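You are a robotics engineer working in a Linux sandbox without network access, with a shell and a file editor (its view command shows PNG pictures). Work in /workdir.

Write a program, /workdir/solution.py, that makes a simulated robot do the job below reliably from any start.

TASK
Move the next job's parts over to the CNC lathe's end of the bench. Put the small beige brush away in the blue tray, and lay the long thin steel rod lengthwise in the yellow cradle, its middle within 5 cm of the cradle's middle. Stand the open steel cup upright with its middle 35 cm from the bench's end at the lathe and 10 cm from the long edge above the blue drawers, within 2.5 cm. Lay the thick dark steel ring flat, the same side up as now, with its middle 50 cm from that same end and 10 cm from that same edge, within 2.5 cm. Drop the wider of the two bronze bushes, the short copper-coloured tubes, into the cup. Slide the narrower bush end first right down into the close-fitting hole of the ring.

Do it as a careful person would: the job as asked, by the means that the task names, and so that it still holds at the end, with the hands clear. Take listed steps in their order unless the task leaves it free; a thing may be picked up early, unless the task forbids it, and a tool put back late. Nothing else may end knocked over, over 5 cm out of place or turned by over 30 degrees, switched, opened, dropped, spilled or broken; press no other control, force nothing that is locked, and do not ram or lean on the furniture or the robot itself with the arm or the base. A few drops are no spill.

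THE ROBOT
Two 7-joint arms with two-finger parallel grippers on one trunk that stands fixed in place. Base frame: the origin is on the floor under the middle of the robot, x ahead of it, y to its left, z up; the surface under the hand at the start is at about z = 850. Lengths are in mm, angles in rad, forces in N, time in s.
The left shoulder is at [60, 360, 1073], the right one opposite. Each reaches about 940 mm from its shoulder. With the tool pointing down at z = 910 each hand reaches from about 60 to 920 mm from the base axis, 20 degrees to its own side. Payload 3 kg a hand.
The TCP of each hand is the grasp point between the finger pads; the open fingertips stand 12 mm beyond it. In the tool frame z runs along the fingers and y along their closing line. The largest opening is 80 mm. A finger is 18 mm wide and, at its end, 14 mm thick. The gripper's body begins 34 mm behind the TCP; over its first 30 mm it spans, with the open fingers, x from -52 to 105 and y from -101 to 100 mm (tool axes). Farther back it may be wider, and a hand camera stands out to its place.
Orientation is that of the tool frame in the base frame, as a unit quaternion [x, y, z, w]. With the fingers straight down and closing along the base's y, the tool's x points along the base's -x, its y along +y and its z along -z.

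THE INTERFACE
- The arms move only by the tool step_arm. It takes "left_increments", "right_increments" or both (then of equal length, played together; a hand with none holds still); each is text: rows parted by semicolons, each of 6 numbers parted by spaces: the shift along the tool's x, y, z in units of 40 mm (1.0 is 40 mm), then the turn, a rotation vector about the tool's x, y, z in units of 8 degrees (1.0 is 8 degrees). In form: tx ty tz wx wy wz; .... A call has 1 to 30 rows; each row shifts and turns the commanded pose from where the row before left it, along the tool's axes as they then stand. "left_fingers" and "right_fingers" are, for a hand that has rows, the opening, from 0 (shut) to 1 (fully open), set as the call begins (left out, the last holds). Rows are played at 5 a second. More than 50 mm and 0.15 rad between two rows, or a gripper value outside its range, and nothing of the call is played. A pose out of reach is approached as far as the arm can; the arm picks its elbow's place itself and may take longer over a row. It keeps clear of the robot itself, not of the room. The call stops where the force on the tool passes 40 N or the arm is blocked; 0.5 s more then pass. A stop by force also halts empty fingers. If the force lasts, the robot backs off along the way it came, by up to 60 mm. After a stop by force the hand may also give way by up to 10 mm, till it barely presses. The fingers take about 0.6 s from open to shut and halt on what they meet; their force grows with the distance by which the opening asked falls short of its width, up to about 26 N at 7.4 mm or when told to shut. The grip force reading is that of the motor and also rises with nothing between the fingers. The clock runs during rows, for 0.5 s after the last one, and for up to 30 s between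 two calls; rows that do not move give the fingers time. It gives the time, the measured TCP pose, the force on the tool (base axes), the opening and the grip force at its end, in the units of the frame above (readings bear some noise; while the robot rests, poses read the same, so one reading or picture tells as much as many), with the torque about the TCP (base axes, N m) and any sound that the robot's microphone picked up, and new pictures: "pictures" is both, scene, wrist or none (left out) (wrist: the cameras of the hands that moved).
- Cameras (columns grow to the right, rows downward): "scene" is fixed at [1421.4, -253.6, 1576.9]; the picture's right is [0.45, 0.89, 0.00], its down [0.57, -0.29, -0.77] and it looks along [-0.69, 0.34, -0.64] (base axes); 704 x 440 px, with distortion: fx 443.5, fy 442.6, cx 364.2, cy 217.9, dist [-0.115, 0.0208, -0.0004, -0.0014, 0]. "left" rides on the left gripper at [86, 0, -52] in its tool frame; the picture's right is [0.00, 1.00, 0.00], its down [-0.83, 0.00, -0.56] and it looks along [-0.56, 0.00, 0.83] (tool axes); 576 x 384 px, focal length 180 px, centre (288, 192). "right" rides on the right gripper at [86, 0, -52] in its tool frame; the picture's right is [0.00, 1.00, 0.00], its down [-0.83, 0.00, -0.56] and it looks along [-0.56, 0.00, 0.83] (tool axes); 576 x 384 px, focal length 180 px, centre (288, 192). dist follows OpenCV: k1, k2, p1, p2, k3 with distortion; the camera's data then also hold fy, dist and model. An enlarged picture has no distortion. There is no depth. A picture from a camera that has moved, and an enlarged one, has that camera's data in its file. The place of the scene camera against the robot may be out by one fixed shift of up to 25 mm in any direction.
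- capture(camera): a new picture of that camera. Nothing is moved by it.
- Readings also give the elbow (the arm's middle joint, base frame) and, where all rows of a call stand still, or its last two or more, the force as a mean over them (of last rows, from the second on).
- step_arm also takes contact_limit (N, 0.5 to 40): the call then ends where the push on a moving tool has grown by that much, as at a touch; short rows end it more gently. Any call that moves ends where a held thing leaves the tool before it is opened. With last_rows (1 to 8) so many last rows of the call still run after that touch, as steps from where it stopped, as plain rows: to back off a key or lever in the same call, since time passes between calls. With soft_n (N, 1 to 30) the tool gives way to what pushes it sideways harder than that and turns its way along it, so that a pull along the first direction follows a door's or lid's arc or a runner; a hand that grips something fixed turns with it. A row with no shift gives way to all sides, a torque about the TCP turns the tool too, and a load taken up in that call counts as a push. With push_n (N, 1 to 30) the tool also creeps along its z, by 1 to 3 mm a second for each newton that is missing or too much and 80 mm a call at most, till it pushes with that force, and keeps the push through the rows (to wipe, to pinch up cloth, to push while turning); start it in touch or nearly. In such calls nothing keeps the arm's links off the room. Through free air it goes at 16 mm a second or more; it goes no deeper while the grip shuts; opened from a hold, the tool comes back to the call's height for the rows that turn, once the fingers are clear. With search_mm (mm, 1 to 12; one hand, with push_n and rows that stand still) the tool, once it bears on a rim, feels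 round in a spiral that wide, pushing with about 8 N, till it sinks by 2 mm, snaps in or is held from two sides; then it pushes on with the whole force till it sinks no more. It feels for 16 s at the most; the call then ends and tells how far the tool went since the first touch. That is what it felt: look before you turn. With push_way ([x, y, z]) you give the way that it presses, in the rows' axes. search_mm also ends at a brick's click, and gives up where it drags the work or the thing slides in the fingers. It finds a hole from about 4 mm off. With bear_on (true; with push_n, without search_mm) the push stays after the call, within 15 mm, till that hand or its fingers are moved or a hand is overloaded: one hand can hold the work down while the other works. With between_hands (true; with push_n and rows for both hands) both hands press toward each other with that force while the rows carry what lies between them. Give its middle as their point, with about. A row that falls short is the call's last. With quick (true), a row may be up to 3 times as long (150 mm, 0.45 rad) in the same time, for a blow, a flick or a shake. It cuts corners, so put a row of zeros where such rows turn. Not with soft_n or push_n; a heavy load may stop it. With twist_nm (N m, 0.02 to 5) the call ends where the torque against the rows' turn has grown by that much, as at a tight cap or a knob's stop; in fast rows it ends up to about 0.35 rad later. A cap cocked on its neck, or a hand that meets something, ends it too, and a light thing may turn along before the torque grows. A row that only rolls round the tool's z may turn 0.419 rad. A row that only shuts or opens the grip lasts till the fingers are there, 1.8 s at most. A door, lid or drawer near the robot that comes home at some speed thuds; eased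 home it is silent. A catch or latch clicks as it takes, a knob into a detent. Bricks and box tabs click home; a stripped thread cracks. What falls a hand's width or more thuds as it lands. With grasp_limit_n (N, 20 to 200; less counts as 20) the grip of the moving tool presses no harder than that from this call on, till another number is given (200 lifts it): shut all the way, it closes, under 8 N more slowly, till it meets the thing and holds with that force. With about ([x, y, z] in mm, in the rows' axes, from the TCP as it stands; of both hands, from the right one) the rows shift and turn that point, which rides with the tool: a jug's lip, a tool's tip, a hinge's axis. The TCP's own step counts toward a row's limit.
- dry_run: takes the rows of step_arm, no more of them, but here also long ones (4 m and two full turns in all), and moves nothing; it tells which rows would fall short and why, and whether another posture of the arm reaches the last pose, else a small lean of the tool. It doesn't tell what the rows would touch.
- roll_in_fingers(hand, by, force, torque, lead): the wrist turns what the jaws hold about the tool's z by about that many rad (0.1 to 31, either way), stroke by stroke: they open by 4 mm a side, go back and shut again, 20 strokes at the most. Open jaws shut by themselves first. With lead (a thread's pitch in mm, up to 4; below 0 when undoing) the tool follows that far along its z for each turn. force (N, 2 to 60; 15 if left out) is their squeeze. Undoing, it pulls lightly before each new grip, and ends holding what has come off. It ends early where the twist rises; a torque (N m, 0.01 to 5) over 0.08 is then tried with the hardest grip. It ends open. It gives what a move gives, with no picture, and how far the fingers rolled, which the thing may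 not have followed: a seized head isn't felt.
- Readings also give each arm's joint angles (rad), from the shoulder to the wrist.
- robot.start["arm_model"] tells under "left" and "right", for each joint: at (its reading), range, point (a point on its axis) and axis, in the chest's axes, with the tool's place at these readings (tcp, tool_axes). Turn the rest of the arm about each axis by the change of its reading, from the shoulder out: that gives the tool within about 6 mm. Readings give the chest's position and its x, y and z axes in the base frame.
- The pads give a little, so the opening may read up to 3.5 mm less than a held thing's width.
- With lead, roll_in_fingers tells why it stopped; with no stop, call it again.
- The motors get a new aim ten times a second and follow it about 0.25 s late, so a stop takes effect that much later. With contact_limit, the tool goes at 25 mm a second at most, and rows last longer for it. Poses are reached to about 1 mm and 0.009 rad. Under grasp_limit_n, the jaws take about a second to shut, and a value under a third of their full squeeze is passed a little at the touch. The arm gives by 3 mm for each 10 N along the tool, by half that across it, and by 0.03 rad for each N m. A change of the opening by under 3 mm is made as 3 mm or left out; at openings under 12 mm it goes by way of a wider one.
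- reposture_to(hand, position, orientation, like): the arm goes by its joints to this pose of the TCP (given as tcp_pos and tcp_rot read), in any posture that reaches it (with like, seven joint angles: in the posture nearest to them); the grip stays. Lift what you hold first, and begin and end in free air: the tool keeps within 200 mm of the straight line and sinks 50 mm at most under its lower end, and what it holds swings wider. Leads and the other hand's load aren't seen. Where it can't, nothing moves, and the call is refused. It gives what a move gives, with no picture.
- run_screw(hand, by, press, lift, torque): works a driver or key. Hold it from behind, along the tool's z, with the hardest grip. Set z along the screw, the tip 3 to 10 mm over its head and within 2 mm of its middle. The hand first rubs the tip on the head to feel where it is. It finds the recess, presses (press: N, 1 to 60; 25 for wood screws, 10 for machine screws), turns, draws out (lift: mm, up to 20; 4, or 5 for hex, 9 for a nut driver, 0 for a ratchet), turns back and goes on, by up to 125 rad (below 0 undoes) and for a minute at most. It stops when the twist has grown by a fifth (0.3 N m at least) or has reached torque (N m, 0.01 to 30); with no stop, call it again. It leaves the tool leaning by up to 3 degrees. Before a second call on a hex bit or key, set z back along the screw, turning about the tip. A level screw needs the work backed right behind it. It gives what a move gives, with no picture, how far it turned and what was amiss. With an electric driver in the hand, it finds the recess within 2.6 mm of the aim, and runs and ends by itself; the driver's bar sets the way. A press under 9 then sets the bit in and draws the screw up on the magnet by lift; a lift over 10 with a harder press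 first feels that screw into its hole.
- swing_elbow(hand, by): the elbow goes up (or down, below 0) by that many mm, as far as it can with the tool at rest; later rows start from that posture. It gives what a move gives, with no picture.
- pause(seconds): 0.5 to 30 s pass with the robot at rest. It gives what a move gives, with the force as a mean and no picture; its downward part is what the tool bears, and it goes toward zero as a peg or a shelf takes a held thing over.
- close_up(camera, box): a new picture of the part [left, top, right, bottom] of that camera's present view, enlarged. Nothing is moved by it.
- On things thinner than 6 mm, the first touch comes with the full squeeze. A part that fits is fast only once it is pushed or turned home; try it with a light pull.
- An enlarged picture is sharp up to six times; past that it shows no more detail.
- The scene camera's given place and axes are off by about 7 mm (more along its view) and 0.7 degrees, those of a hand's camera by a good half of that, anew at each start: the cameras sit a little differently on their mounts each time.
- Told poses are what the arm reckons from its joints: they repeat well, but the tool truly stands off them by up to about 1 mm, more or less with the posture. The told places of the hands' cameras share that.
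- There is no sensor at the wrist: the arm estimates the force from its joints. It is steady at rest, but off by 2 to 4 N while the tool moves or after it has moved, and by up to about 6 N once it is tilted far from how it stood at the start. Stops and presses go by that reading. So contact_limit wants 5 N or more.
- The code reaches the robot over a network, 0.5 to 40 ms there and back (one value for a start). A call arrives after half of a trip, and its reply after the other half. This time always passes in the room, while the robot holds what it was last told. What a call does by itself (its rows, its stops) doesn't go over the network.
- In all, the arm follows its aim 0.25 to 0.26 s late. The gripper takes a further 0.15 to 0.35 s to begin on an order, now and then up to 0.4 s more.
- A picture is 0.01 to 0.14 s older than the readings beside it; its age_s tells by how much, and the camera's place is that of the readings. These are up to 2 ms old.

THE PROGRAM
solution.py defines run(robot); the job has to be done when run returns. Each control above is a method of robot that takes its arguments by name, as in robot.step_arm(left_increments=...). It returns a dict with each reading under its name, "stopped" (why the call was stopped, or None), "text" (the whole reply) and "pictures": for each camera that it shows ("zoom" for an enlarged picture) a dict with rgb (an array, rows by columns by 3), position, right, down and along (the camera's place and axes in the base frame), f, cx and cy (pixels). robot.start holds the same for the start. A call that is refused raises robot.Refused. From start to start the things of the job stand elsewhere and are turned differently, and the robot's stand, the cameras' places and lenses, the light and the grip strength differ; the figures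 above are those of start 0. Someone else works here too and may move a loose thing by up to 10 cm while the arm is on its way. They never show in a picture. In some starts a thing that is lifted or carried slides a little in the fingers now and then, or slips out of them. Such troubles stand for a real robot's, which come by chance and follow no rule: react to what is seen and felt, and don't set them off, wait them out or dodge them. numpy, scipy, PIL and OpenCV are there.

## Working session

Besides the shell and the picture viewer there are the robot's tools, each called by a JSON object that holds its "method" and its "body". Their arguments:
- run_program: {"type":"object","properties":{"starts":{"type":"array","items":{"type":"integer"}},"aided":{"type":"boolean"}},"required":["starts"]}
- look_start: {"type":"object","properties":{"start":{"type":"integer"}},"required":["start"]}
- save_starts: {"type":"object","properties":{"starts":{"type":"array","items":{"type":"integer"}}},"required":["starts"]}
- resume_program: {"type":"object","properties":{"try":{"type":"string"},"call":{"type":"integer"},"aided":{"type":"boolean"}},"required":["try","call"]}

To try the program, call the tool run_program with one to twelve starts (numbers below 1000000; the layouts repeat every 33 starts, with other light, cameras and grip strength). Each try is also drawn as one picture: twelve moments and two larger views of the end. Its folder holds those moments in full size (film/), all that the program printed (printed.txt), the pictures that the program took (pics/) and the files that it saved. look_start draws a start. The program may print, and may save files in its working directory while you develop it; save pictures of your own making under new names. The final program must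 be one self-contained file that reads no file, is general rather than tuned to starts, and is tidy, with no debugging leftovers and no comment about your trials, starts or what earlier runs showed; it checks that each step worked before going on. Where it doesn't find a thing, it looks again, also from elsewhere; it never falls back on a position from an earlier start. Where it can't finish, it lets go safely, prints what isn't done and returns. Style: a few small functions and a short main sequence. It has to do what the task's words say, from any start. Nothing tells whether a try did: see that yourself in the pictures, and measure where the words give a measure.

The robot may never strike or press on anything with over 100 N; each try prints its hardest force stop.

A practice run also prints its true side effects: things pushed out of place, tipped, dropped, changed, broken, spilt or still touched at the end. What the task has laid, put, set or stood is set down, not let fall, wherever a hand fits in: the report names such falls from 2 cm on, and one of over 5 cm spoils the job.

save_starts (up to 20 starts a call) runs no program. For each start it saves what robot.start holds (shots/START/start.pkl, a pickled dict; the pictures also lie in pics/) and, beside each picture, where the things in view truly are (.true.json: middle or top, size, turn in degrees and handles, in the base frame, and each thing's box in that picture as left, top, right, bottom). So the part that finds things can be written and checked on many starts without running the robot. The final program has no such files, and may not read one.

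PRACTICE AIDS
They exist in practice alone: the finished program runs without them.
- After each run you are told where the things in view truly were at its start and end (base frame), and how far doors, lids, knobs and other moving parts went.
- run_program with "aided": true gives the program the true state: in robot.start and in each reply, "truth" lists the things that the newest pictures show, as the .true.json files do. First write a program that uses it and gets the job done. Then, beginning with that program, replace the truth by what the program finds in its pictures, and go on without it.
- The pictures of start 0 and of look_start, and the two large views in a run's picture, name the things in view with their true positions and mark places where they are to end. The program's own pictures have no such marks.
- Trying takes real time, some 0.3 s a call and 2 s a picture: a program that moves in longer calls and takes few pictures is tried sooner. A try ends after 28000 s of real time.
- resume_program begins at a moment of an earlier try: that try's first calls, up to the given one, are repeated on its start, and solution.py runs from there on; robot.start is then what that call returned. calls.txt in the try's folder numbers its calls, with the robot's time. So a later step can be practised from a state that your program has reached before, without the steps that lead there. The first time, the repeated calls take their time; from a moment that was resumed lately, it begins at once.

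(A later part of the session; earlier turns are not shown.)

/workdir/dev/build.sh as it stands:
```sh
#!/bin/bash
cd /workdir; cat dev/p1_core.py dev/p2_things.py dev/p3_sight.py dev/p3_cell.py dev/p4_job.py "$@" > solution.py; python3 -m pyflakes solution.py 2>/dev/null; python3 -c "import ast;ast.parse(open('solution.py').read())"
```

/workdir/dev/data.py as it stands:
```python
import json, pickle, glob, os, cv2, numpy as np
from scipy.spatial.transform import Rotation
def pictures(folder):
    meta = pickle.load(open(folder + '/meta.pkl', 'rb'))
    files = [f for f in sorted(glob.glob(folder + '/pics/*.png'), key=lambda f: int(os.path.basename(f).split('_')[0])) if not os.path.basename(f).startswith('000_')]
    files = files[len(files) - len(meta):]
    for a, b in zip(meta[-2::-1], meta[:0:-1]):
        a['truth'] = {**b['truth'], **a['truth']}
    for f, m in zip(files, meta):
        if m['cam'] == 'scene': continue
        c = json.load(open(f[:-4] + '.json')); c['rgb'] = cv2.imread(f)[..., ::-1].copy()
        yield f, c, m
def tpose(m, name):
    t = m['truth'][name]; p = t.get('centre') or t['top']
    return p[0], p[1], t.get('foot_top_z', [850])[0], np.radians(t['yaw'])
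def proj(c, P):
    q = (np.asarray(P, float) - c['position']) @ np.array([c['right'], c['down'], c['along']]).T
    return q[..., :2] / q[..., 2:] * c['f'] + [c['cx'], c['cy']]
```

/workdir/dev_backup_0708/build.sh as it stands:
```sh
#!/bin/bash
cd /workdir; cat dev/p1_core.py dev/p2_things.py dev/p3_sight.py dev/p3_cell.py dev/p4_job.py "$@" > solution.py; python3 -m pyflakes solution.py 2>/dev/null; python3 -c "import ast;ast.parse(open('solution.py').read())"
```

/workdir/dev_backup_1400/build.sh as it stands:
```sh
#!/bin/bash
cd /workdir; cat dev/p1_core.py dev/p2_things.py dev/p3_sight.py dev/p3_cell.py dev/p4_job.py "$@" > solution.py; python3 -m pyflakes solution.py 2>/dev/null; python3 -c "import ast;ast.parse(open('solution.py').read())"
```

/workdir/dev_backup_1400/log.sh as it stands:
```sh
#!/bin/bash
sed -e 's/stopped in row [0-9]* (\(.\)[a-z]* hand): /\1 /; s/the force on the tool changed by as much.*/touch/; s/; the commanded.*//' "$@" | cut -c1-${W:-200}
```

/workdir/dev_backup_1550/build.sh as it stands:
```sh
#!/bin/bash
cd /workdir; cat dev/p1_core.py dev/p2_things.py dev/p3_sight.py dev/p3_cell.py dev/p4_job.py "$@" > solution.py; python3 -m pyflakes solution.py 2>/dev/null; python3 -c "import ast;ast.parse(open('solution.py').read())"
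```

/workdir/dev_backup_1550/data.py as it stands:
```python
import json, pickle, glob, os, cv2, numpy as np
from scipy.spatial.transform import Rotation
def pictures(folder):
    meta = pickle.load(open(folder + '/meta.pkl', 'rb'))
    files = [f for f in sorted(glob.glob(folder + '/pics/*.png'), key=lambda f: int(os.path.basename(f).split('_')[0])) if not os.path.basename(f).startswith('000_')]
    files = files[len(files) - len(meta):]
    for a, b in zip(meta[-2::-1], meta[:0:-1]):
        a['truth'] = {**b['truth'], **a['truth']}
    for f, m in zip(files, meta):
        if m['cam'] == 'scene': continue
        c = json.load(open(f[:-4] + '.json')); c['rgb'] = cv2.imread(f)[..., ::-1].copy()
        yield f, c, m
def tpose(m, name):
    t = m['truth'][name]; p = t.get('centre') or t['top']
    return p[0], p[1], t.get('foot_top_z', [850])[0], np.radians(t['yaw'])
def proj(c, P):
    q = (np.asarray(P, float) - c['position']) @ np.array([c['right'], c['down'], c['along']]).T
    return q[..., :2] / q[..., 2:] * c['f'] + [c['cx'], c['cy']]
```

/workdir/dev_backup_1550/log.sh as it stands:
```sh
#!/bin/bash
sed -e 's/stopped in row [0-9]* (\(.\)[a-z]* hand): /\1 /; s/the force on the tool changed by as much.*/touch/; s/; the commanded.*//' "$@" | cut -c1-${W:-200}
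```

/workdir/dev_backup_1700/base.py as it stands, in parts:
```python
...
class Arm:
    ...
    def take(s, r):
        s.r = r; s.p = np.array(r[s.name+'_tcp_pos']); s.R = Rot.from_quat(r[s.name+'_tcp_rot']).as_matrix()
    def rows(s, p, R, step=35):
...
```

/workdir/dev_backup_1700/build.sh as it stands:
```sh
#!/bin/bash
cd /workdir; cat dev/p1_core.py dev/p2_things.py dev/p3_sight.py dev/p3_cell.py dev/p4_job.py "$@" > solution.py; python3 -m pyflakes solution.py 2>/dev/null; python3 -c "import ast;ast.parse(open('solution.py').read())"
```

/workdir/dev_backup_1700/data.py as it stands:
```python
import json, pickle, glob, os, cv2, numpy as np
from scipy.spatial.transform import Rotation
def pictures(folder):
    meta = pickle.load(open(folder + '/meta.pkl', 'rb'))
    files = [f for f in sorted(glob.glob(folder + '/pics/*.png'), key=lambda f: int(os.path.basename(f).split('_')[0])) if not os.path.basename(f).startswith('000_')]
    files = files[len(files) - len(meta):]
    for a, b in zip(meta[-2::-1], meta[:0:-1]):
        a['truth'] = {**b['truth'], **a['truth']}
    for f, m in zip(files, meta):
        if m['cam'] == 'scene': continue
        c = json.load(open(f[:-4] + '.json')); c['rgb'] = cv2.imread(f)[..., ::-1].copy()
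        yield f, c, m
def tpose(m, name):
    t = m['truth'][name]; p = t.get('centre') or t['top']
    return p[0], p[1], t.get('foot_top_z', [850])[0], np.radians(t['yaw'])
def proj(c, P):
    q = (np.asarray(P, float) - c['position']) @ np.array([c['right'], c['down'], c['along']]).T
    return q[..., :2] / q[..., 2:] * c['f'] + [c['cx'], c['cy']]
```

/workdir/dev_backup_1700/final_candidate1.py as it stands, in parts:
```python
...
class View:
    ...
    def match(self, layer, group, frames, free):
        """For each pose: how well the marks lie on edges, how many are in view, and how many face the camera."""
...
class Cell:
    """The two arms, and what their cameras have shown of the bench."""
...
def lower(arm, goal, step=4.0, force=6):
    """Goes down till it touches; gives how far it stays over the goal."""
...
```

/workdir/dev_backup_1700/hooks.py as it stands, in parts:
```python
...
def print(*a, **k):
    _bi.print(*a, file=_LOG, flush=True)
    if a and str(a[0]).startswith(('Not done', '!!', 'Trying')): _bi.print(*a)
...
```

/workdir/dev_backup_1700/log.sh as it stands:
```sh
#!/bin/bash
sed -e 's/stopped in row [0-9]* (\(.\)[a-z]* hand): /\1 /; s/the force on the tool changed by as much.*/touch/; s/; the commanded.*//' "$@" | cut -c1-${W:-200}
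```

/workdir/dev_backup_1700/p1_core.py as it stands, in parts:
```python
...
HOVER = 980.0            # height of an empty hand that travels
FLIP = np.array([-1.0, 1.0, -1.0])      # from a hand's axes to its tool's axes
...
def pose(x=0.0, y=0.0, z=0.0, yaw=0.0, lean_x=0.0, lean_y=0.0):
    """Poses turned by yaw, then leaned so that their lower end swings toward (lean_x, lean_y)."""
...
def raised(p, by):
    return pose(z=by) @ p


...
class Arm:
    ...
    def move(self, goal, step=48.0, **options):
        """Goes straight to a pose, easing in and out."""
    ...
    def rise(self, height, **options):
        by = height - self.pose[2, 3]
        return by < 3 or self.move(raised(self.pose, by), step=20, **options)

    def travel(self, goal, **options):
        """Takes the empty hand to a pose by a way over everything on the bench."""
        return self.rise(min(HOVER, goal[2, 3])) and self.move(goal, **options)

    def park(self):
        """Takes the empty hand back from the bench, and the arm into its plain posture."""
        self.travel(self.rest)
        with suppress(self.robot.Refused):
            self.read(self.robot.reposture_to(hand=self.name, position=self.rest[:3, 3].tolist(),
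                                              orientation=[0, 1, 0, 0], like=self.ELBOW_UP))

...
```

{"method": "run_program", "body": {"starts": [22,26], "aided": true}}

```text
start 22: the program ran to its end; ended at 497 s after 214 calls; force stops 0; side effects: none; picture: runs/040_start22/film.png
truly, at the start (base frame, mm): small hand brush middle [790.0, -150.0, 877.0], turned 0.0 degrees; bush tray top [872.0, 284.0, 854.0], turned 177.0 degrees; long drift middle [695.0, 530.0, 858.0], turned 94.0 degrees; yellow cradle seat top [790.0, -150.0, 877.0], turned -90.0 degrees; steel housing middle [616.0, -15.0, 880.0], turned -178.0 degrees; bench front strip top [645.0, 150.0, 850.0], turned -90.0 degrees; ring gauge middle [602.0, 103.0, 862.0], turned -153.0 degrees; large bronze bush middle [637.0, 305.0, 867.0], turned -99.0 degrees; small bronze bush middle [543.0, 368.0, 867.0], turned -115.0 degrees; ring gauge bore top [602.0, 103.0, 850.0], turned -153.0 degrees; yellow cradle middle [790.0, -150.0, 881.0], turned -90.0 degrees; right bench drawer middle [697.0, -167.0, 734.0], slid to 0.0 (shut 0.0, open 400.0)
truly, at the end (base frame, mm): small hand brush middle [854.0, 285.0, 871.0], turned 33.0 degrees; bush tray top [872.0, 284.0, 854.0], turned 177.0 degrees; long drift middle [789.0, -141.0, 868.0], turned 90.0 degrees; yellow cradle seat top [790.0, -150.0, 877.0], turned -90.0 degrees; steel housing middle [620.0, -199.0, 880.0], turned 167.0 degrees; bench front strip top [645.0, 150.0, 850.0], turned -90.0 degrees; ring gauge middle [621.0, -45.0, 862.0], turned -156.0 degrees; large bronze bush middle [619.0, -199.0, 875.0], turned -104.0 degrees; small bronze bush middle [621.0, -45.0, 867.0], turned -124.0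 degrees; ring gauge bore top [621.0, -45.0, 850.0], turned -156.0 degrees; lube button middle [400.0, -562.0, 1078.0], slid to -0.0 (shut 0.0, open 4.0); lathe emergency stop middle [440.0, -545.0, 1205.0], slid to 0.0 (shut 0.0, open 7.0); spindle jog button middle [500.0, -562.0, 1078.0], slid to -0.0 (shut 0.0, open 4.0); turret index button middle [600.0, -562.0, 1078.0], slid to -0.0 (shut 0.0, open 4.0); work light switch middle [610.0, -557.0, 1208.0], turned to 30.0 degrees (shut -30.0, open 30.0); chuck button middle [700.0, -562.0, 1078.0], slid to -0.0 (shut 0.0, open 4.0)
truly, parts that move: right bench drawer slides from 0 (shut) to 400 (open) mm: 0 at the start, 0 to 0 on the way, 0 at the end; turret index button slides from 0 (shut) to 4 (open) mm: -0 at the start, -0 to -0 on the way, -0 at the end; chuck button slides from 0 (shut) to 4 (open) mm: -0 at the start, -0 to -0 on the way, -0 at the end; work light switch turns from -30 (shut) to 30 (open) degrees: 30 at the start, 30 to 30 on the way, 30 at the end; spindle jog button slides from 0 (shut) to 4 (open) mm: -0 at the start, -0 to -0 on the way, -0 at the end; cycle stop button slides from 0 (shut) to 4 (open) mm: -0 at the start, -0 to -0 on the way, -0 at the end; lube button slides from 0 (shut) to 4 (open) mm: -0 at the start, -0 to -0 on the way, -0 at the end; lathe emergency stop slides from 0 (shut) to 7 (open) mm: 0 at the start, 0 to 0 on the way, 0 at the end
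Trying again, as the brush was lost on the way.
Trying again, as the ring was lost on the way.

start 26: the program ran to its end; ended at 475 s after 206 calls; force stops 0; side effects: bush tray was pushed out of place; picture: runs/040_start26/film.png
truly, at the start (base frame, mm): small hand brush middle [790.0, -150.0, 877.0], turned 0.0 degrees; bush tray top [938.0, 263.0, 854.0], turned -29.0 degrees; long drift middle [685.0, 399.0, 858.0], turned 4.0 degrees; yellow cradle seat top [790.0, -150.0, 877.0], turned -90.0 degrees; steel housing middle [673.0, 72.0, 880.0], turned -174.0 degrees; bench front strip top [645.0, 150.0, 850.0], turned -90.0 degrees; ring gauge middle [570.0, 217.0, 862.0], turned 143.0 degrees; large bronze bush middle [774.0, 213.0, 867.0], turned -149.0 degrees; small bronze bush middle [660.0, 335.0, 867.0], turned -68.0 degrees; ring gauge bore top [570.0, 217.0, 850.0], turned 143.0 degrees; yellow cradle middle [790.0, -150.0, 881.0], turned -90.0 degrees
truly, at the end (base frame, mm): small hand brush middle [905.0, 262.0, 867.0], turned -39.0 degrees; bush tray top [972.0, 322.0, 854.0], turned -37.0 degrees; long drift middle [791.0, -141.0, 868.0], turned 90.0 degrees; yellow cradle seat top [790.0, -150.0, 877.0], turned -90.0 degrees; steel housing middle [621.0, -198.0, 880.0], turned 122.0 degrees; bench front strip top [645.0, 150.0, 850.0], turned -90.0 degrees; ring gauge middle [623.0, -44.0, 862.0], turned 143.0 degrees; large bronze bush middle [621.0, -198.0, 875.0], turned -179.0 degrees; small bronze bush middle [623.0, -44.0, 867.0], turned -88.0 degrees; ring gauge bore top [623.0, -44.0, 850.0], turned 143.0 degrees; lube button middle [400.0, -562.0, 1078.0], slid to -0.0 (shut 0.0, open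 4.0); lathe emergency stop middle [440.0, -545.0, 1205.0], slid to 0.0 (shut 0.0, open 7.0); spindle jog button middle [500.0, -562.0, 1078.0], slid to -0.0 (shut 0.0, open 4.0); turret index button middle [600.0, -562.0, 1078.0], slid to -0.0 (shut 0.0, open 4.0); work light switch middle [610.0, -557.0, 1208.0], turned to 30.0 degrees (shut -30.0, open 30.0); chuck button middle [700.0, -562.0, 1078.0], slid to -0.0 (shut 0.0, open 4.0)
truly, parts that move: turret index button slides from 0 (shut) to 4 (open) mm: -0 at the start, -0 to -0 on the way, -0 at the end; chuck button slides from 0 (shut) to 4 (open) mm: -0 at the start, -0 to -0 on the way, -0 at the end; work light switch turns from -30 (shut) to 30 (open) degrees: 30 at the start, 30 to 30 on the way, 30 at the end; spindle jog button slides from 0 (shut) to 4 (open) mm: -0 at the start, -0 to -0 on the way, -0 at the end; cycle stop button slides from 0 (shut) to 4 (open) mm: -0 at the start, -0 to -0 on the way, -0 at the end; lube button slides from 0 (shut) to 4 (open) mm: -0 at the start, -0 to -0 on the way, -0 at the end; lathe emergency stop slides from 0 (shut) to 7 (open) mm: 0 at the start, 0 to 0 on the way, 0 at the end; left bench drawer slides from 0 (shut) to 400 (open) mm: 0 at the start, 0 to 0 on the way, 0 at the end
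Trying again, as the brush was lost on the way.
Trying again, as the cup was lost on the way.
Not done: no hand can bring the brush to its place
```

```bash
cd /workdir; sed -n '/^brush/,/^rod/p' runs/040_start26/log.txt | W=200 dev/log.sh; sed -n '24,62p' runs/040_start26/calls.txt | awk '{printf "%s:%s:%s ", $1,$2,substr($4,1,4)}'; python3 - <<'E'
import sys; sys.path.insert(0,'dev')
from data import *
ims=[]
for f,c,m in pictures('runs/040_start26'):
    if 24<m['n']<66:
        im=c['rgb'][...,::-1].copy(); cv2.putText(im,str(m['n'])+' '+str(np.round(m['read'][m['cam']+'_tcp_pos']).astype(int).tolist()),(5,20),0,.6,(0,255,255),2); ims.append(cv2.resize(im,None,fx=.8,fy=.8))
        print(m['n'],{k:(v.get('centre') or v['top'],v['yaw'],v.get('tilt')) for k,v in m['truth'].items() if k in('brush','tray')})
ims=ims[:6]+[ims[0]*0]*(6-len(ims))
cv2.imwrite('/tmp/m.png',np.vstack([np.hstack(ims[i:i+3]) for i in (0,3)]))
E
```

```text
brush left direct None [ 761.67 -148.32  884.76   -0.03    0.66   -0.02] [-28.15   0.    24.76   0.     0.66  -0.  ]
    [28] look l BRUS 0.81 [-3.4 -0.5  0.  -3.1]
    [30] look l BRUS 0.71 [-4.8 -0.7  0.  -3.1]
      [37] stop [910.7, 278.5, 950.1] [-0.3, -0.5, -2.1] 25.6 l the held thing left the tool
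Trying again, as the brush was lost on the way.
    [40] look l BRUS 0.82 [-2.4  0.5  0.   0. ]
rod left relay None [657.99 395.02 865.82   0.1   -0.24  -0.03] [-27.15   0.    15.82   0.    -0.24  -0.  ]
24:55.0:capt 25:59.0:step 26:60.1:repo 27:65.3:step 28:65.3:capt 29:68.8:step 30:68.8:capt 31:71.9:step 32:74.8:step 33:76.5:step 34:78.0:step 35:84.5:step 36:91.0:step 37:93.6:step 38:94.9:step 39:97.0:step 40:97.0:capt 41:106.7:step 42:106.7:capt 43:111.5:step 44:111.5:capt 45:113.6:step 46:116.3:step 47:118.0:step 48:121.0:step 49:121.0:capt 50:128.0:step 51:134.5:step 52:137.6:step 53:137.7:capt 54:141.1:step 55:144.4:step 56:145.6:step 57:147.3:step 58:149.8:step 59:151.6:step 60:151.6:capt 61:156.4:step 62:157.8:repo 28 {'brush': ([790.0, -150.0, 877.0], 0.0, 0), 'tray': ([938.0, 263.0, 854.0], -29.0, None)}
30 {'brush': ([790.0, -150.0, 877.0], 0.0, 0), 'tray': ([938.0, 263.0, 854.0], -29.0, None)}
40 {'brush': ([905.0, 262.0, 867.0], -39.0, 0), 'tray': ([972.0, 322.0, 854.0], -37.0, None)}
42 {'brush': ([905.0, 262.0, 867.0], -39.0, 0), 'tray': ([972.0, 322.0, 854.0], -37.0, None)}
44 {'brush': ([905.0, 262.0, 867.0], -39.0, 0), 'tray': ([972.0, 322.0, 854.0], -37.0, None)}
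49 {'brush': ([905.0, 262.0, 867.0], -39.0, 0), 'tray': ([972.0, 322.0, 854.0], -37.0, None)}
53 {'brush': ([905.0, 262.0, 867.0], -39.0, 0), 'tray': ([972.0, 322.0, 854.0], -37.0, None)}
60 {'brush': ([905.0, 262.0, 867.0], -39.0, 0), 'tray': ([972.0, 322.0, 854.0], -37.0, None)}
64 {'brush': ([905.0, 262.0, 867.0], -39.0, 0), 'tray': ([972.0, 322.0, 854.0], -37.0, None)}
```

View /tmp/m.png

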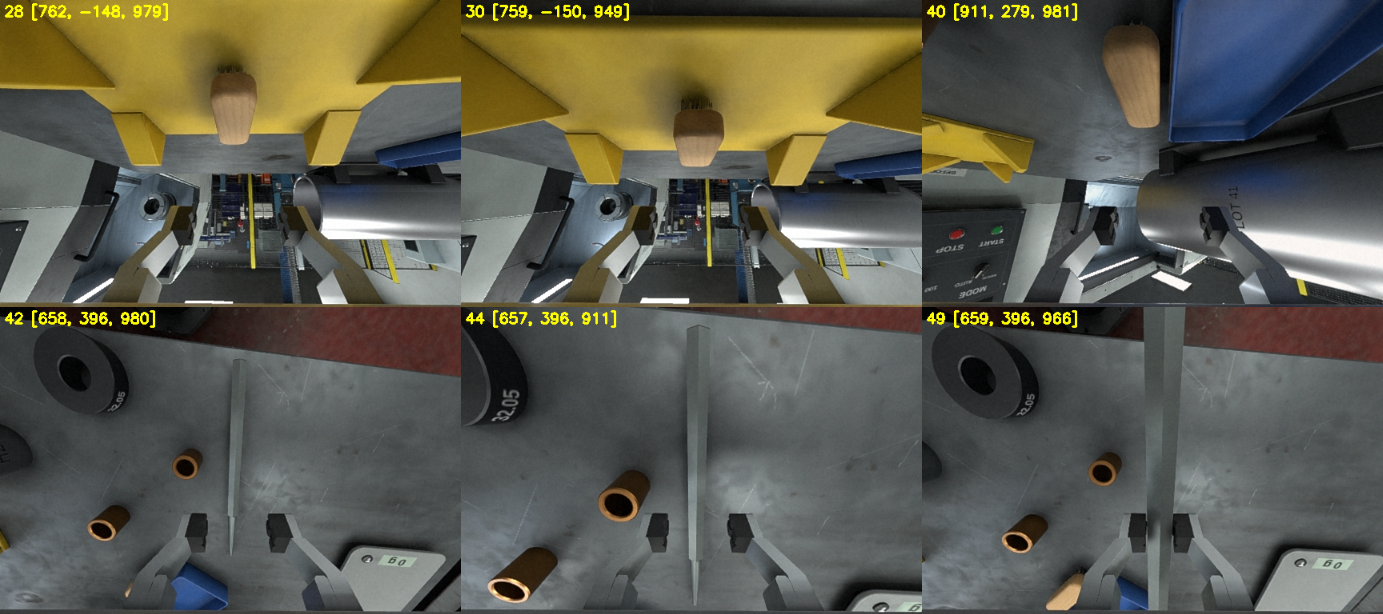

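```bash
cd /workdir; cat > dev/x_peek.py <<'E'
def run(robot):
    for cam in ("left", "scene"):
        r = robot.capture(camera=cam)
        for t in r.get("truth", []):
            if t["name"] in ("small hand brush", "bush tray", "long drift"):
                print(cam, t["name"], t.get("centre") or t.get("top"), t["yaw"], t.get("tilt"))
    s = robot.start
    print({k: s[k] for k in s if k.endswith(("_pos", "_width", "ft_force"))}, s.get("stopped"))
E
cp dev/x_peek.py solution.py
```

```text
(no output)
```

{"method": "resume_program", "body": {"try": "040_start26", "call": 36, "aided": true}}

```text
start 26: the program ran to its end; ended at 91 s after 2 calls; force stops 0; side effects: swarf brush is still touched; picture: runs/041_start26/film.png
truly, at the start (base frame, mm): small hand brush middle [790.0, -150.0, 877.0], turned 0.0 degrees; bush tray top [938.0, 263.0, 854.0], turned -29.0 degrees; long drift middle [685.0, 399.0, 858.0], turned 4.0 degrees; yellow cradle seat top [790.0, -150.0, 877.0], turned -90.0 degrees; steel housing middle [673.0, 72.0, 880.0], turned -174.0 degrees; bench front strip top [645.0, 150.0, 850.0], turned -90.0 degrees; ring gauge middle [570.0, 217.0, 862.0], turned 143.0 degrees; large bronze bush middle [774.0, 213.0, 867.0], turned -149.0 degrees; small bronze bush middle [660.0, 335.0, 867.0], turned -68.0 degrees; ring gauge bore top [570.0, 217.0, 850.0], turned 143.0 degrees; yellow cradle middle [790.0, -150.0, 881.0], turned -90.0 degrees
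truly, at the end (base frame, mm): small hand brush middle [917.0, 206.0, 889.0], turned -42.0 degrees; bush tray top [949.0, 278.0, 854.0], turned -30.0 degrees; long drift middle [685.0, 399.0, 858.0], turned 4.0 degrees; yellow cradle seat top [790.0, -150.0, 877.0], turned -90.0 degrees; steel housing middle [673.0, 72.0, 880.0], turned -174.0 degrees; bench front strip top [645.0, 150.0, 850.0], turned -90.0 degrees; ring gauge middle [570.0, 217.0, 862.0], turned 143.0 degrees; large bronze bush middle [774.0, 213.0, 867.0], turned -149.0 degrees; small bronze bush middle [660.0, 335.0, 867.0], turned -68.0 degrees; ring gauge bore top [570.0, 217.0, 850.0], turned 143.0 degrees; blue bush tray middle [949.0, 278.0, 865.0], turned -30.0 degrees; lube button middle [400.0, -562.0, 1078.0], slid to -0.0 (shut 0.0, open 4.0); lathe emergency stop middle [440.0, -545.0, 1205.0], slid to 0.0 (shut 0.0, open 7.0); spindle jog button middle [500.0, -562.0, 1078.0], slid to -0.0 (shut 0.0, open 4.0); black cradle middle [1165.0, 290.0, 881.0], turned -90.0 degrees; hollow aluminium billet middle [1165.0, 290.0, 972.0], turned -90.0 degrees
truly, parts that move: turret index button slides from 0 (shut) to 4 (open) mm: -0 at the start, -0 to -0 on the way, -0 at the end; chuck button slides from 0 (shut) to 4 (open) mm: -0 at the start, -0 to -0 on the way, -0 at the end; work light switch turns from -30 (shut) to 30 (open) degrees: 30 at the start, 30 to 30 on the way, 30 at the end; spindle jog button slides from 0 (shut) to 4 (open) mm: -0 at the start, -0 to -0 on the way, -0 at the end; cycle stop button slides from 0 (shut) to 4 (open) mm: -0 at the start, -0 to -0 on the way, -0 at the end; lube button slides from 0 (shut) to 4 (open) mm: -0 at the start, -0 to -0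 on the way, -0 at the end; lathe emergency stop slides from 0 (shut) to 7 (open) mm: 0 at the start, 0 to 0 on the way, 0 at the end; kitchen scale tare button slides from 0 (shut) to 2 (open) mm: -0 at the start, -0 to -0 on the way, -0 at the end
left small hand brush [917.0, 206.0, 889.0] -42.0 25
left bush tray [949.0, 278.0, 854.0] -30.0 None
left long drift [685.0, 399.0, 858.0] 4.0 0
scene small hand brush [917.0, 206.0, 889.0] -42.0 25
scene bush tray [949.0, 278.0, 854.0] -30.0 None
scene long drift [685.0, 399.0, 858.0] 4.0 0
{'left_tcp_pos': [895.9, 224.9, 920.1], 'left_ft_force': [-1.7, -1.1, -0.9], 'left_grip_width': 35.3, 'right_tcp_pos': [339.9, -360.0, 1130.4], 'right_ft_force': [-1.7, 1.7, -0.9], 'right_grip_width': 79.9} None
```

{"method": "resume_program", "body": {"try": "039_start22", "call": 59, "aided": true}}

```text
start 22: the program ran to its end; ended at 144 s after 2 calls; force stops 0; side effects: swarf brush is still touched; picture: runs/042_start22/film.png
truly, at the start (base frame, mm): small hand brush middle [790.0, -150.0, 877.0], turned 0.0 degrees; bush tray top [872.0, 284.0, 854.0], turned 177.0 degrees; long drift middle [695.0, 530.0, 858.0], turned 94.0 degrees; yellow cradle seat top [790.0, -150.0, 877.0], turned -90.0 degrees; steel housing middle [616.0, -15.0, 880.0], turned -178.0 degrees; bench front strip top [645.0, 150.0, 850.0], turned -90.0 degrees; ring gauge middle [602.0, 103.0, 862.0], turned -153.0 degrees; large bronze bush middle [637.0, 305.0, 867.0], turned -99.0 degrees; small bronze bush middle [543.0, 368.0, 867.0], turned -115.0 degrees; ring gauge bore top [602.0, 103.0, 850.0], turned -153.0 degrees; yellow cradle middle [790.0, -150.0, 881.0], turned -90.0 degrees; right bench drawer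 middle [697.0, -167.0, 734.0], slid to 0.0 (shut 0.0, open 400.0)
truly, at the end (base frame, mm): small hand brush middle [841.0, 284.0, 871.0], turned -3.0 degrees; bush tray top [872.0, 284.0, 854.0], turned 177.0 degrees; long drift middle [695.0, 530.0, 858.0], turned 94.0 degrees; yellow cradle seat top [790.0, -150.0, 877.0], turned -90.0 degrees; steel housing middle [616.0, -15.0, 880.0], turned -178.0 degrees; bench front strip top [645.0, 150.0, 850.0], turned -90.0 degrees; ring gauge middle [602.0, 103.0, 862.0], turned -153.0 degrees; large bronze bush middle [637.0, 305.0, 867.0], turned -99.0 degrees; ring gauge bore top [602.0, 103.0, 850.0], turned -153.0 degrees; blue bush tray middle [872.0, 284.0, 865.0], turned 177.0 degrees; lube button middle [400.0, -562.0, 1078.0], slid to -0.0 (shut 0.0, open 4.0); lathe emergency stop middle [440.0, -545.0, 1205.0], slid to 0.0 (shut 0.0, open 7.0); spindle jog button middle [500.0, -562.0, 1078.0], slid to -0.0 (shut 0.0, open 4.0); left bench drawer middle [697.0, 467.0, 734.0], slid to 0.0 (shut 0.0, open 400.0); turret index button middle [600.0, -562.0, 1078.0], slid to -0.0 (shut 0.0, open 4.0); black cradle middle [1165.0, 290.0, 881.0], turned -90.0 degrees
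truly, parts that move: right bench drawer slides from 0 (shut) to 400 (open) mm: 0 at the start, 0 to 0 on the way, 0 at the end; turret index button slides from 0 (shut) to 4 (open) mm: -0 at the start, -0 to -0 on the way, -0 at the end; chuck button slides from 0 (shut) to 4 (open) mm: -0 at the start, -0 to -0 on the way, -0 at the end; work light switch turns from -30 (shut) to 30 (open) degrees: 30 at the start, 30 to 30 on the way, 30 at the end; spindle jog button slides from 0 (shut) to 4 (open) mm: -0 at the start, -0 to -0 on the way, -0 at the end; cycle stop button slides from 0 (shut) to 4 (open) mm: -0 at the start, -0 to -0 on the way, -0 at the end; lube button slides from 0 (shut) to 4 (open) mm: -0 at the start, -0 to -0 on the way, -0 at the end; lathe emergency stop slides from 0 (shut) to 7 (open) mm: 0 at the start, 0 to 0 on the way, 0 at the end
left small hand brush [841.0, 284.0, 871.0] -3.0 2
left bush tray [872.0, 284.0, 854.0] 177.0 None
left long drift [695.0, 530.0, 858.0] 94.0 0
scene small hand brush [841.0, 284.0, 871.0] -3.0 2
scene bush tray [872.0, 284.0, 854.0] 177.0 None
scene long drift [695.0, 530.0, 858.0] 94.0 0
{'left_tcp_pos': [828.7, 285.0, 895.8], 'left_ft_force': [0.9, 2.7, 0.6], 'left_grip_width': 34.4, 'right_tcp_pos': [340.2, -360.0, 1129.8], 'right_ft_force': [-0.2, 0.4, 1.6], 'right_grip_width': 56.4} stopped in row 5 (left hand): the force on the tool changed by as much as was asked; the commanded pose now lies on the row's line, as far along as the tool got
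```

```bash
cd /workdir; python3 - <<'E'
import glob,re,numpy as np,collections
n=collections.Counter(); lost=collections.Counter()
for f in sorted(glob.glob('runs/0[234]*/log.txt')):
    th=None
    for l in open(f):
        m=re.match(r'(brush|rod|cup|ring|wide bush|narrow bush) (left|right) (\w+) (\w+) (\[.*?\]) (\[.*?\])',l)
        if m: th=m.group(1); g=m.group(6)
        if 'lost on the way' in l or 'not set down' in l: lost[th]+=1
        h=re.search(r'HELD \[(.*?)\] tilt (\S+) w (\S+)',l)
        if h:
            e=np.array(h.group(1).split(),float); n[th]+=1
            if abs(e[2])>3 or np.linalg.norm(e)>9 and th!='rod' or th!='rod' and int(h.group(2))>4: print(f[5:-8],th,g,e,h.group(2),h.group(3))
print(n,lost)
E
```

```text
Traceback (most recent call last):
  File "<stdin>", line 12, in <module>
NameError: name 'g' is not defined
```

```bash
cd /workdir; python3 - <<'E'
import glob,re,numpy as np,collections
n=collections.Counter(); lost=collections.Counter()
for f in sorted(glob.glob('runs/0[234]*/log.txt')):
    th=None; g=''
    for l in open(f):
        m=re.match(r'(brush|rod|cup|ring|wide bush|narrow bush) (left|right) .*(\[.*?\])\s*$',l)
        if m: th=m.group(1); g=' '.join(m.group(3).split())
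        if 'lost on the way' in l or 'not set down' in l: lost[th]+=1
        h=re.search(r'HELD \[(.*?)\] tilt (\S+) w (\S+)',l)
        if h and not re.search('03[2-5]_',f):
            e=np.array(h.group(1).split(),float); n[th]+=1
            if abs(e[2])>4 or np.linalg.norm(e)>9 and th!='rod' or th!='rod' and int(h.group(2))>4: print(f[5:-8],th,g,e,h.group(2),h.group(3))
print(n,lost)
E
```

```text
023_start115 brush [-15.15 0. 27.76 0. 0.66 -0. ] [-7.5  0.3  5.9] 0 35.7
023_start118 brush [-14.31 0. 28.25 0. 0.38 -0. ] [-1.7 -0.2 -2.5] 5 35.3
024_start138 ring [ 0. 26.6 19.5 0. -0. -0. ] [ 0.7 -0.6 -4.3] 0 26.4
024_start148 brush [ 0. 0. 28.5 0. -0. -0. ] [ 0.1  0.2 -6. ] 0 35.1
027_start178 brush [14.31 0. 28.25 0. -0.38 -0. ] [0.6 0.7 1.6] 179 34.6
027_start178 brush [27.31 0. 28.25 0. -0.38 -0. ] [-2.   1.3 -0.3] 180 34.6
027_start179 rod [-28. 0. 14. 0. -0. -0.] [ 0.4 -0.4 -4.8] 4 17.4
037_start202 brush [12.27 0. 25.42 0. 0.21 -0. ] [ -3.2   0.6 -14.2] 0 34.8
038_start208 brush [-27.75 0. 25.03 0. 0.52 -0. ] [  1.8  -2.  -18.2] 0 34.7
038_start216 brush [-0.73 0. 25.42 0. 0.21 -0. ] [ -1.4  -0.4 -16. ] 2 34.9
038_start216 brush [-0.73 0. 25.42 0. 0.21 -0. ] [ -1.8  -0.3 -16.3] 2 34.9
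Counter({'brush': 133, 'rod': 133, 'narrow bush': 99, 'wide bush': 85, 'ring': 76, 'cup': 74}) Counter({'brush': 31, 'narrow bush': 15, 'wide bush': 15, 'rod': 12, 'ring': 6, 'cup': 6})
```

```bash
cd /workdir; cat > dev/x_press.py <<'E'
def run(robot):
    cell = Cell(robot)
    def truth(name):
        for t in robot.capture(camera="scene")["truth"]:
            if t["name"] == name:
                print(name, t["centre"], t["yaw"], t["tilt"]); return t
    def press(arm, name, along, top, yaw, lean, shift, force):
        t = truth(name); T = pose(*t["centre"][:2], 850, np.radians(t["yaw"]))
        hand = T @ pose(along, 0, top, yaw, lean) @ pose(z=12)
        arm.travel(raised(hand, 50), opening=0)
        arm.move(raised(hand, 20), step=15, contact_limit=10)
        print("gap", lower(arm, raised(hand, -6)))
        way = (arm.pose[:3, :3].T @ [0, 0, -1]) * FLIP
        arm.move(pose(*(T[:2, :2] @ shift)) @ arm.pose, step=6, push_n=force, push_way=way.tolist())
        print(arm.pose[:3, 3].round(1), hand[:3, 3].round(1))
        arm.rise(HOVER); arm.park(); truth(name)
    if abs(robot.start["left_tcp_pos"][0] - 911) < 5:
        press(cell.left, "small hand brush", -10, 34, 0, 0.45, [0, -35], 5)
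        press(cell.left, "small hand brush", -10, 34, 0, 0.4, [-50, 0], 5)
        press(cell.left, "small hand brush", 0, 34, 0, 0.2, [-30, -30], 8)
    else:
        press(cell.right, "long drift", -28, 22, 0, 0, [-50, 0], 8)
        press(cell.right, "long drift", -28, 20, 0, 0, [0, 40], 8)
        press(cell.right, "long drift", -28, 18, -1.57, 0, [-20, 40], 15)
E
dev/build.sh dev/x_press.py; tail -3 runs/039_start26/calls.txt
```

```text
212 496.0 s reposture_to
213 499.5 s step_arm
214 500.2 s reposture_to
```

{"method": "resume_program", "body": {"try": "040_start26", "call": 40, "aided": true}}

```text
start 26: the program ran to its end; ended at 160 s after 32 calls; force stops 0; side effects: bush tray was pushed out of place; picture: runs/043_start26/film.png
truly, at the start (base frame, mm): small hand brush middle [790.0, -150.0, 877.0], turned 0.0 degrees; bush tray top [938.0, 263.0, 854.0], turned -29.0 degrees; long drift middle [685.0, 399.0, 858.0], turned 4.0 degrees; yellow cradle seat top [790.0, -150.0, 877.0], turned -90.0 degrees; steel housing middle [673.0, 72.0, 880.0], turned -174.0 degrees; bench front strip top [645.0, 150.0, 850.0], turned -90.0 degrees; ring gauge middle [570.0, 217.0, 862.0], turned 143.0 degrees; large bronze bush middle [774.0, 213.0, 867.0], turned -149.0 degrees; small bronze bush middle [660.0, 335.0, 867.0], turned -68.0 degrees; ring gauge bore top [570.0, 217.0, 850.0], turned 143.0 degrees; yellow cradle middle [790.0, -150.0, 881.0], turned -90.0 degrees
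truly, at the end (base frame, mm): small hand brush middle [801.0, 261.0, 867.0], turned -37.0 degrees; bush tray top [972.0, 322.0, 854.0], turned -37.0 degrees; long drift middle [685.0, 399.0, 858.0], turned 4.0 degrees; yellow cradle seat top [790.0, -150.0, 877.0], turned -90.0 degrees; steel housing middle [673.0, 72.0, 880.0], turned -174.0 degrees; bench front strip top [645.0, 150.0, 850.0], turned -90.0 degrees; ring gauge middle [570.0, 217.0, 862.0], turned 143.0 degrees; large bronze bush middle [774.0, 213.0, 867.0], turned -149.0 degrees; small bronze bush middle [660.0, 335.0, 867.0], turned -68.0 degrees; ring gauge bore top [570.0, 217.0, 850.0], turned 143.0 degrees; lube button middle [400.0, -562.0, 1078.0], slid to -0.0 (shut 0.0, open 4.0); lathe emergency stop middle [440.0, -545.0, 1205.0], slid to 0.0 (shut 0.0, open 7.0); spindle jog button middle [500.0, -562.0, 1078.0], slid to -0.0 (shut 0.0, open 4.0); turret index button middle [600.0, -562.0, 1078.0], slid to -0.0 (shut 0.0, open 4.0); work light switch middle [610.0, -557.0, 1208.0], turned to 30.0 degrees (shut -30.0, open 30.0); chuck button middle [700.0, -562.0, 1078.0], slid to -0.0 (shut 0.0, open 4.0)
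truly, parts that move: lube button slides from 0 (shut) to 4 (open) mm: -0 at the start, -0 to -0 on the way, -0 at the end; lathe emergency stop slides from 0 (shut) to 7 (open) mm: 0 at the start, 0 to 0 on the way, 0 at the end; spindle jog button slides from 0 (shut) to 4 (open) mm: -0 at the start, -0 to -0 on the way, -0 at the end; turret index button slides from 0 (shut) to 4 (open) mm: -0 at the start, -0 to -0 on the way, -0 at the end; work light switch turns from -30 (shut) to 30 (open) degrees: 30 at the start, 30 to 30 on the way, 30 at the end; chuck button slides from 0 (shut) to 4 (open) mm: -0 at the start, -0 to -0 on the way, -0 at the end; left bench drawer slides from 0 (shut) to 400 (open) mm: 0 at the start, 0 to 0 on the way, 0 at the end
small hand brush [905.0, 262.0, 867.0] -39.0 0
gap 10.0946347717678
[872.  245.5 899. ] [893.2 271.6 894.8]
small hand brush [883.0, 237.0, 867.0] -37.0 0
small hand brush [883.0, 237.0, 867.0] -37.0 0
gap 9.847268071965345
[831.8 275.4 898.5] [871.3 245.8 895.1]
small hand brush [843.0, 267.0, 867.0] -37.0 0
small hand brush [843.0, 267.0, 867.0] -37.0 0
gap 7.939201065905195
[800.9 262.6 897.6] [841.1 268.4 895.8]
small hand brush [801.0, 261.0, 867.0] -37.0 0
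```

```bash
cd /workdir; ls; ls dev; wc -l dev/p*.py; cat dev/build.sh; cat dev/ed.py
```

```text
dev
dev_backup_0708
dev_backup_1400
dev_backup_1550
dev_backup_1700
pics
runs
shots
solution.py
start0
base.py
base2.py
build.sh
camstat.py
clip_stat.py
colours.py
corner_test.py
crop.py
crop2.py
data.py
e1.py
e2.py
e3.py
e4.py
ed.py
errs.py
ev.py
false_tip.py
final_candidate1.py
final_candidate2.py
fuzz_plan.py
fuzz_tip.py
hand.py
hooks.py
lib.py
log.sh
m1.png
m2.png
mont.py
oracle.pkl
oracle.py
p1_core.py
p2_things.py
p3_cell.py
p3_sight.py
p3_truth.py
p4_job.py
plan_test.py
rect.py
replay.py
route_test.py
slips.py
stance_test.py
str_test.py
survey_test.py
tab.py
wb_test.py
x_b.py
x_corner.py
x_data.py
x_drop.py
x_ins.py
x_ins2.py
x_ins3.py
x_only.py
x_peek.py
x_press.py
x_probe.py
x_r.py
x_roll.py
x_tip.py
x_true.py
  189 dev/p1_core.py
  289 dev/p2_things.py
  215 dev/p3_cell.py
  260 dev/p3_sight.py
   48 dev/p3_truth.py
  342 dev/p4_job.py
   26 dev/plan_test.py
 1369 total
#!/bin/bash
cd /workdir; cat dev/p1_core.py dev/p2_things.py dev/p3_sight.py dev/p3_cell.py dev/p4_job.py "$@" > solution.py; python3 -m pyflakes solution.py 2>/dev/null; python3 -c "import ast;ast.parse(open('solution.py').read())"
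def sub(f, a, b, n=1):
    f = '/workdir/dev/' + f
    s = open(f).read(); assert s.count(a) == n, (f, a, s.count(a)); open(f, 'w').write(s.replace(a, b))
def span(f, a, b, new):
    f = '/workdir/dev/' + f
    s = open(f).read(); assert s.count(a) == 1, (f, a, s.count(a)); i = s.index(a); j = s.index(b, i) if b else len(s)
    open(f, 'w').write(s[:i] + new + s[j:])
```

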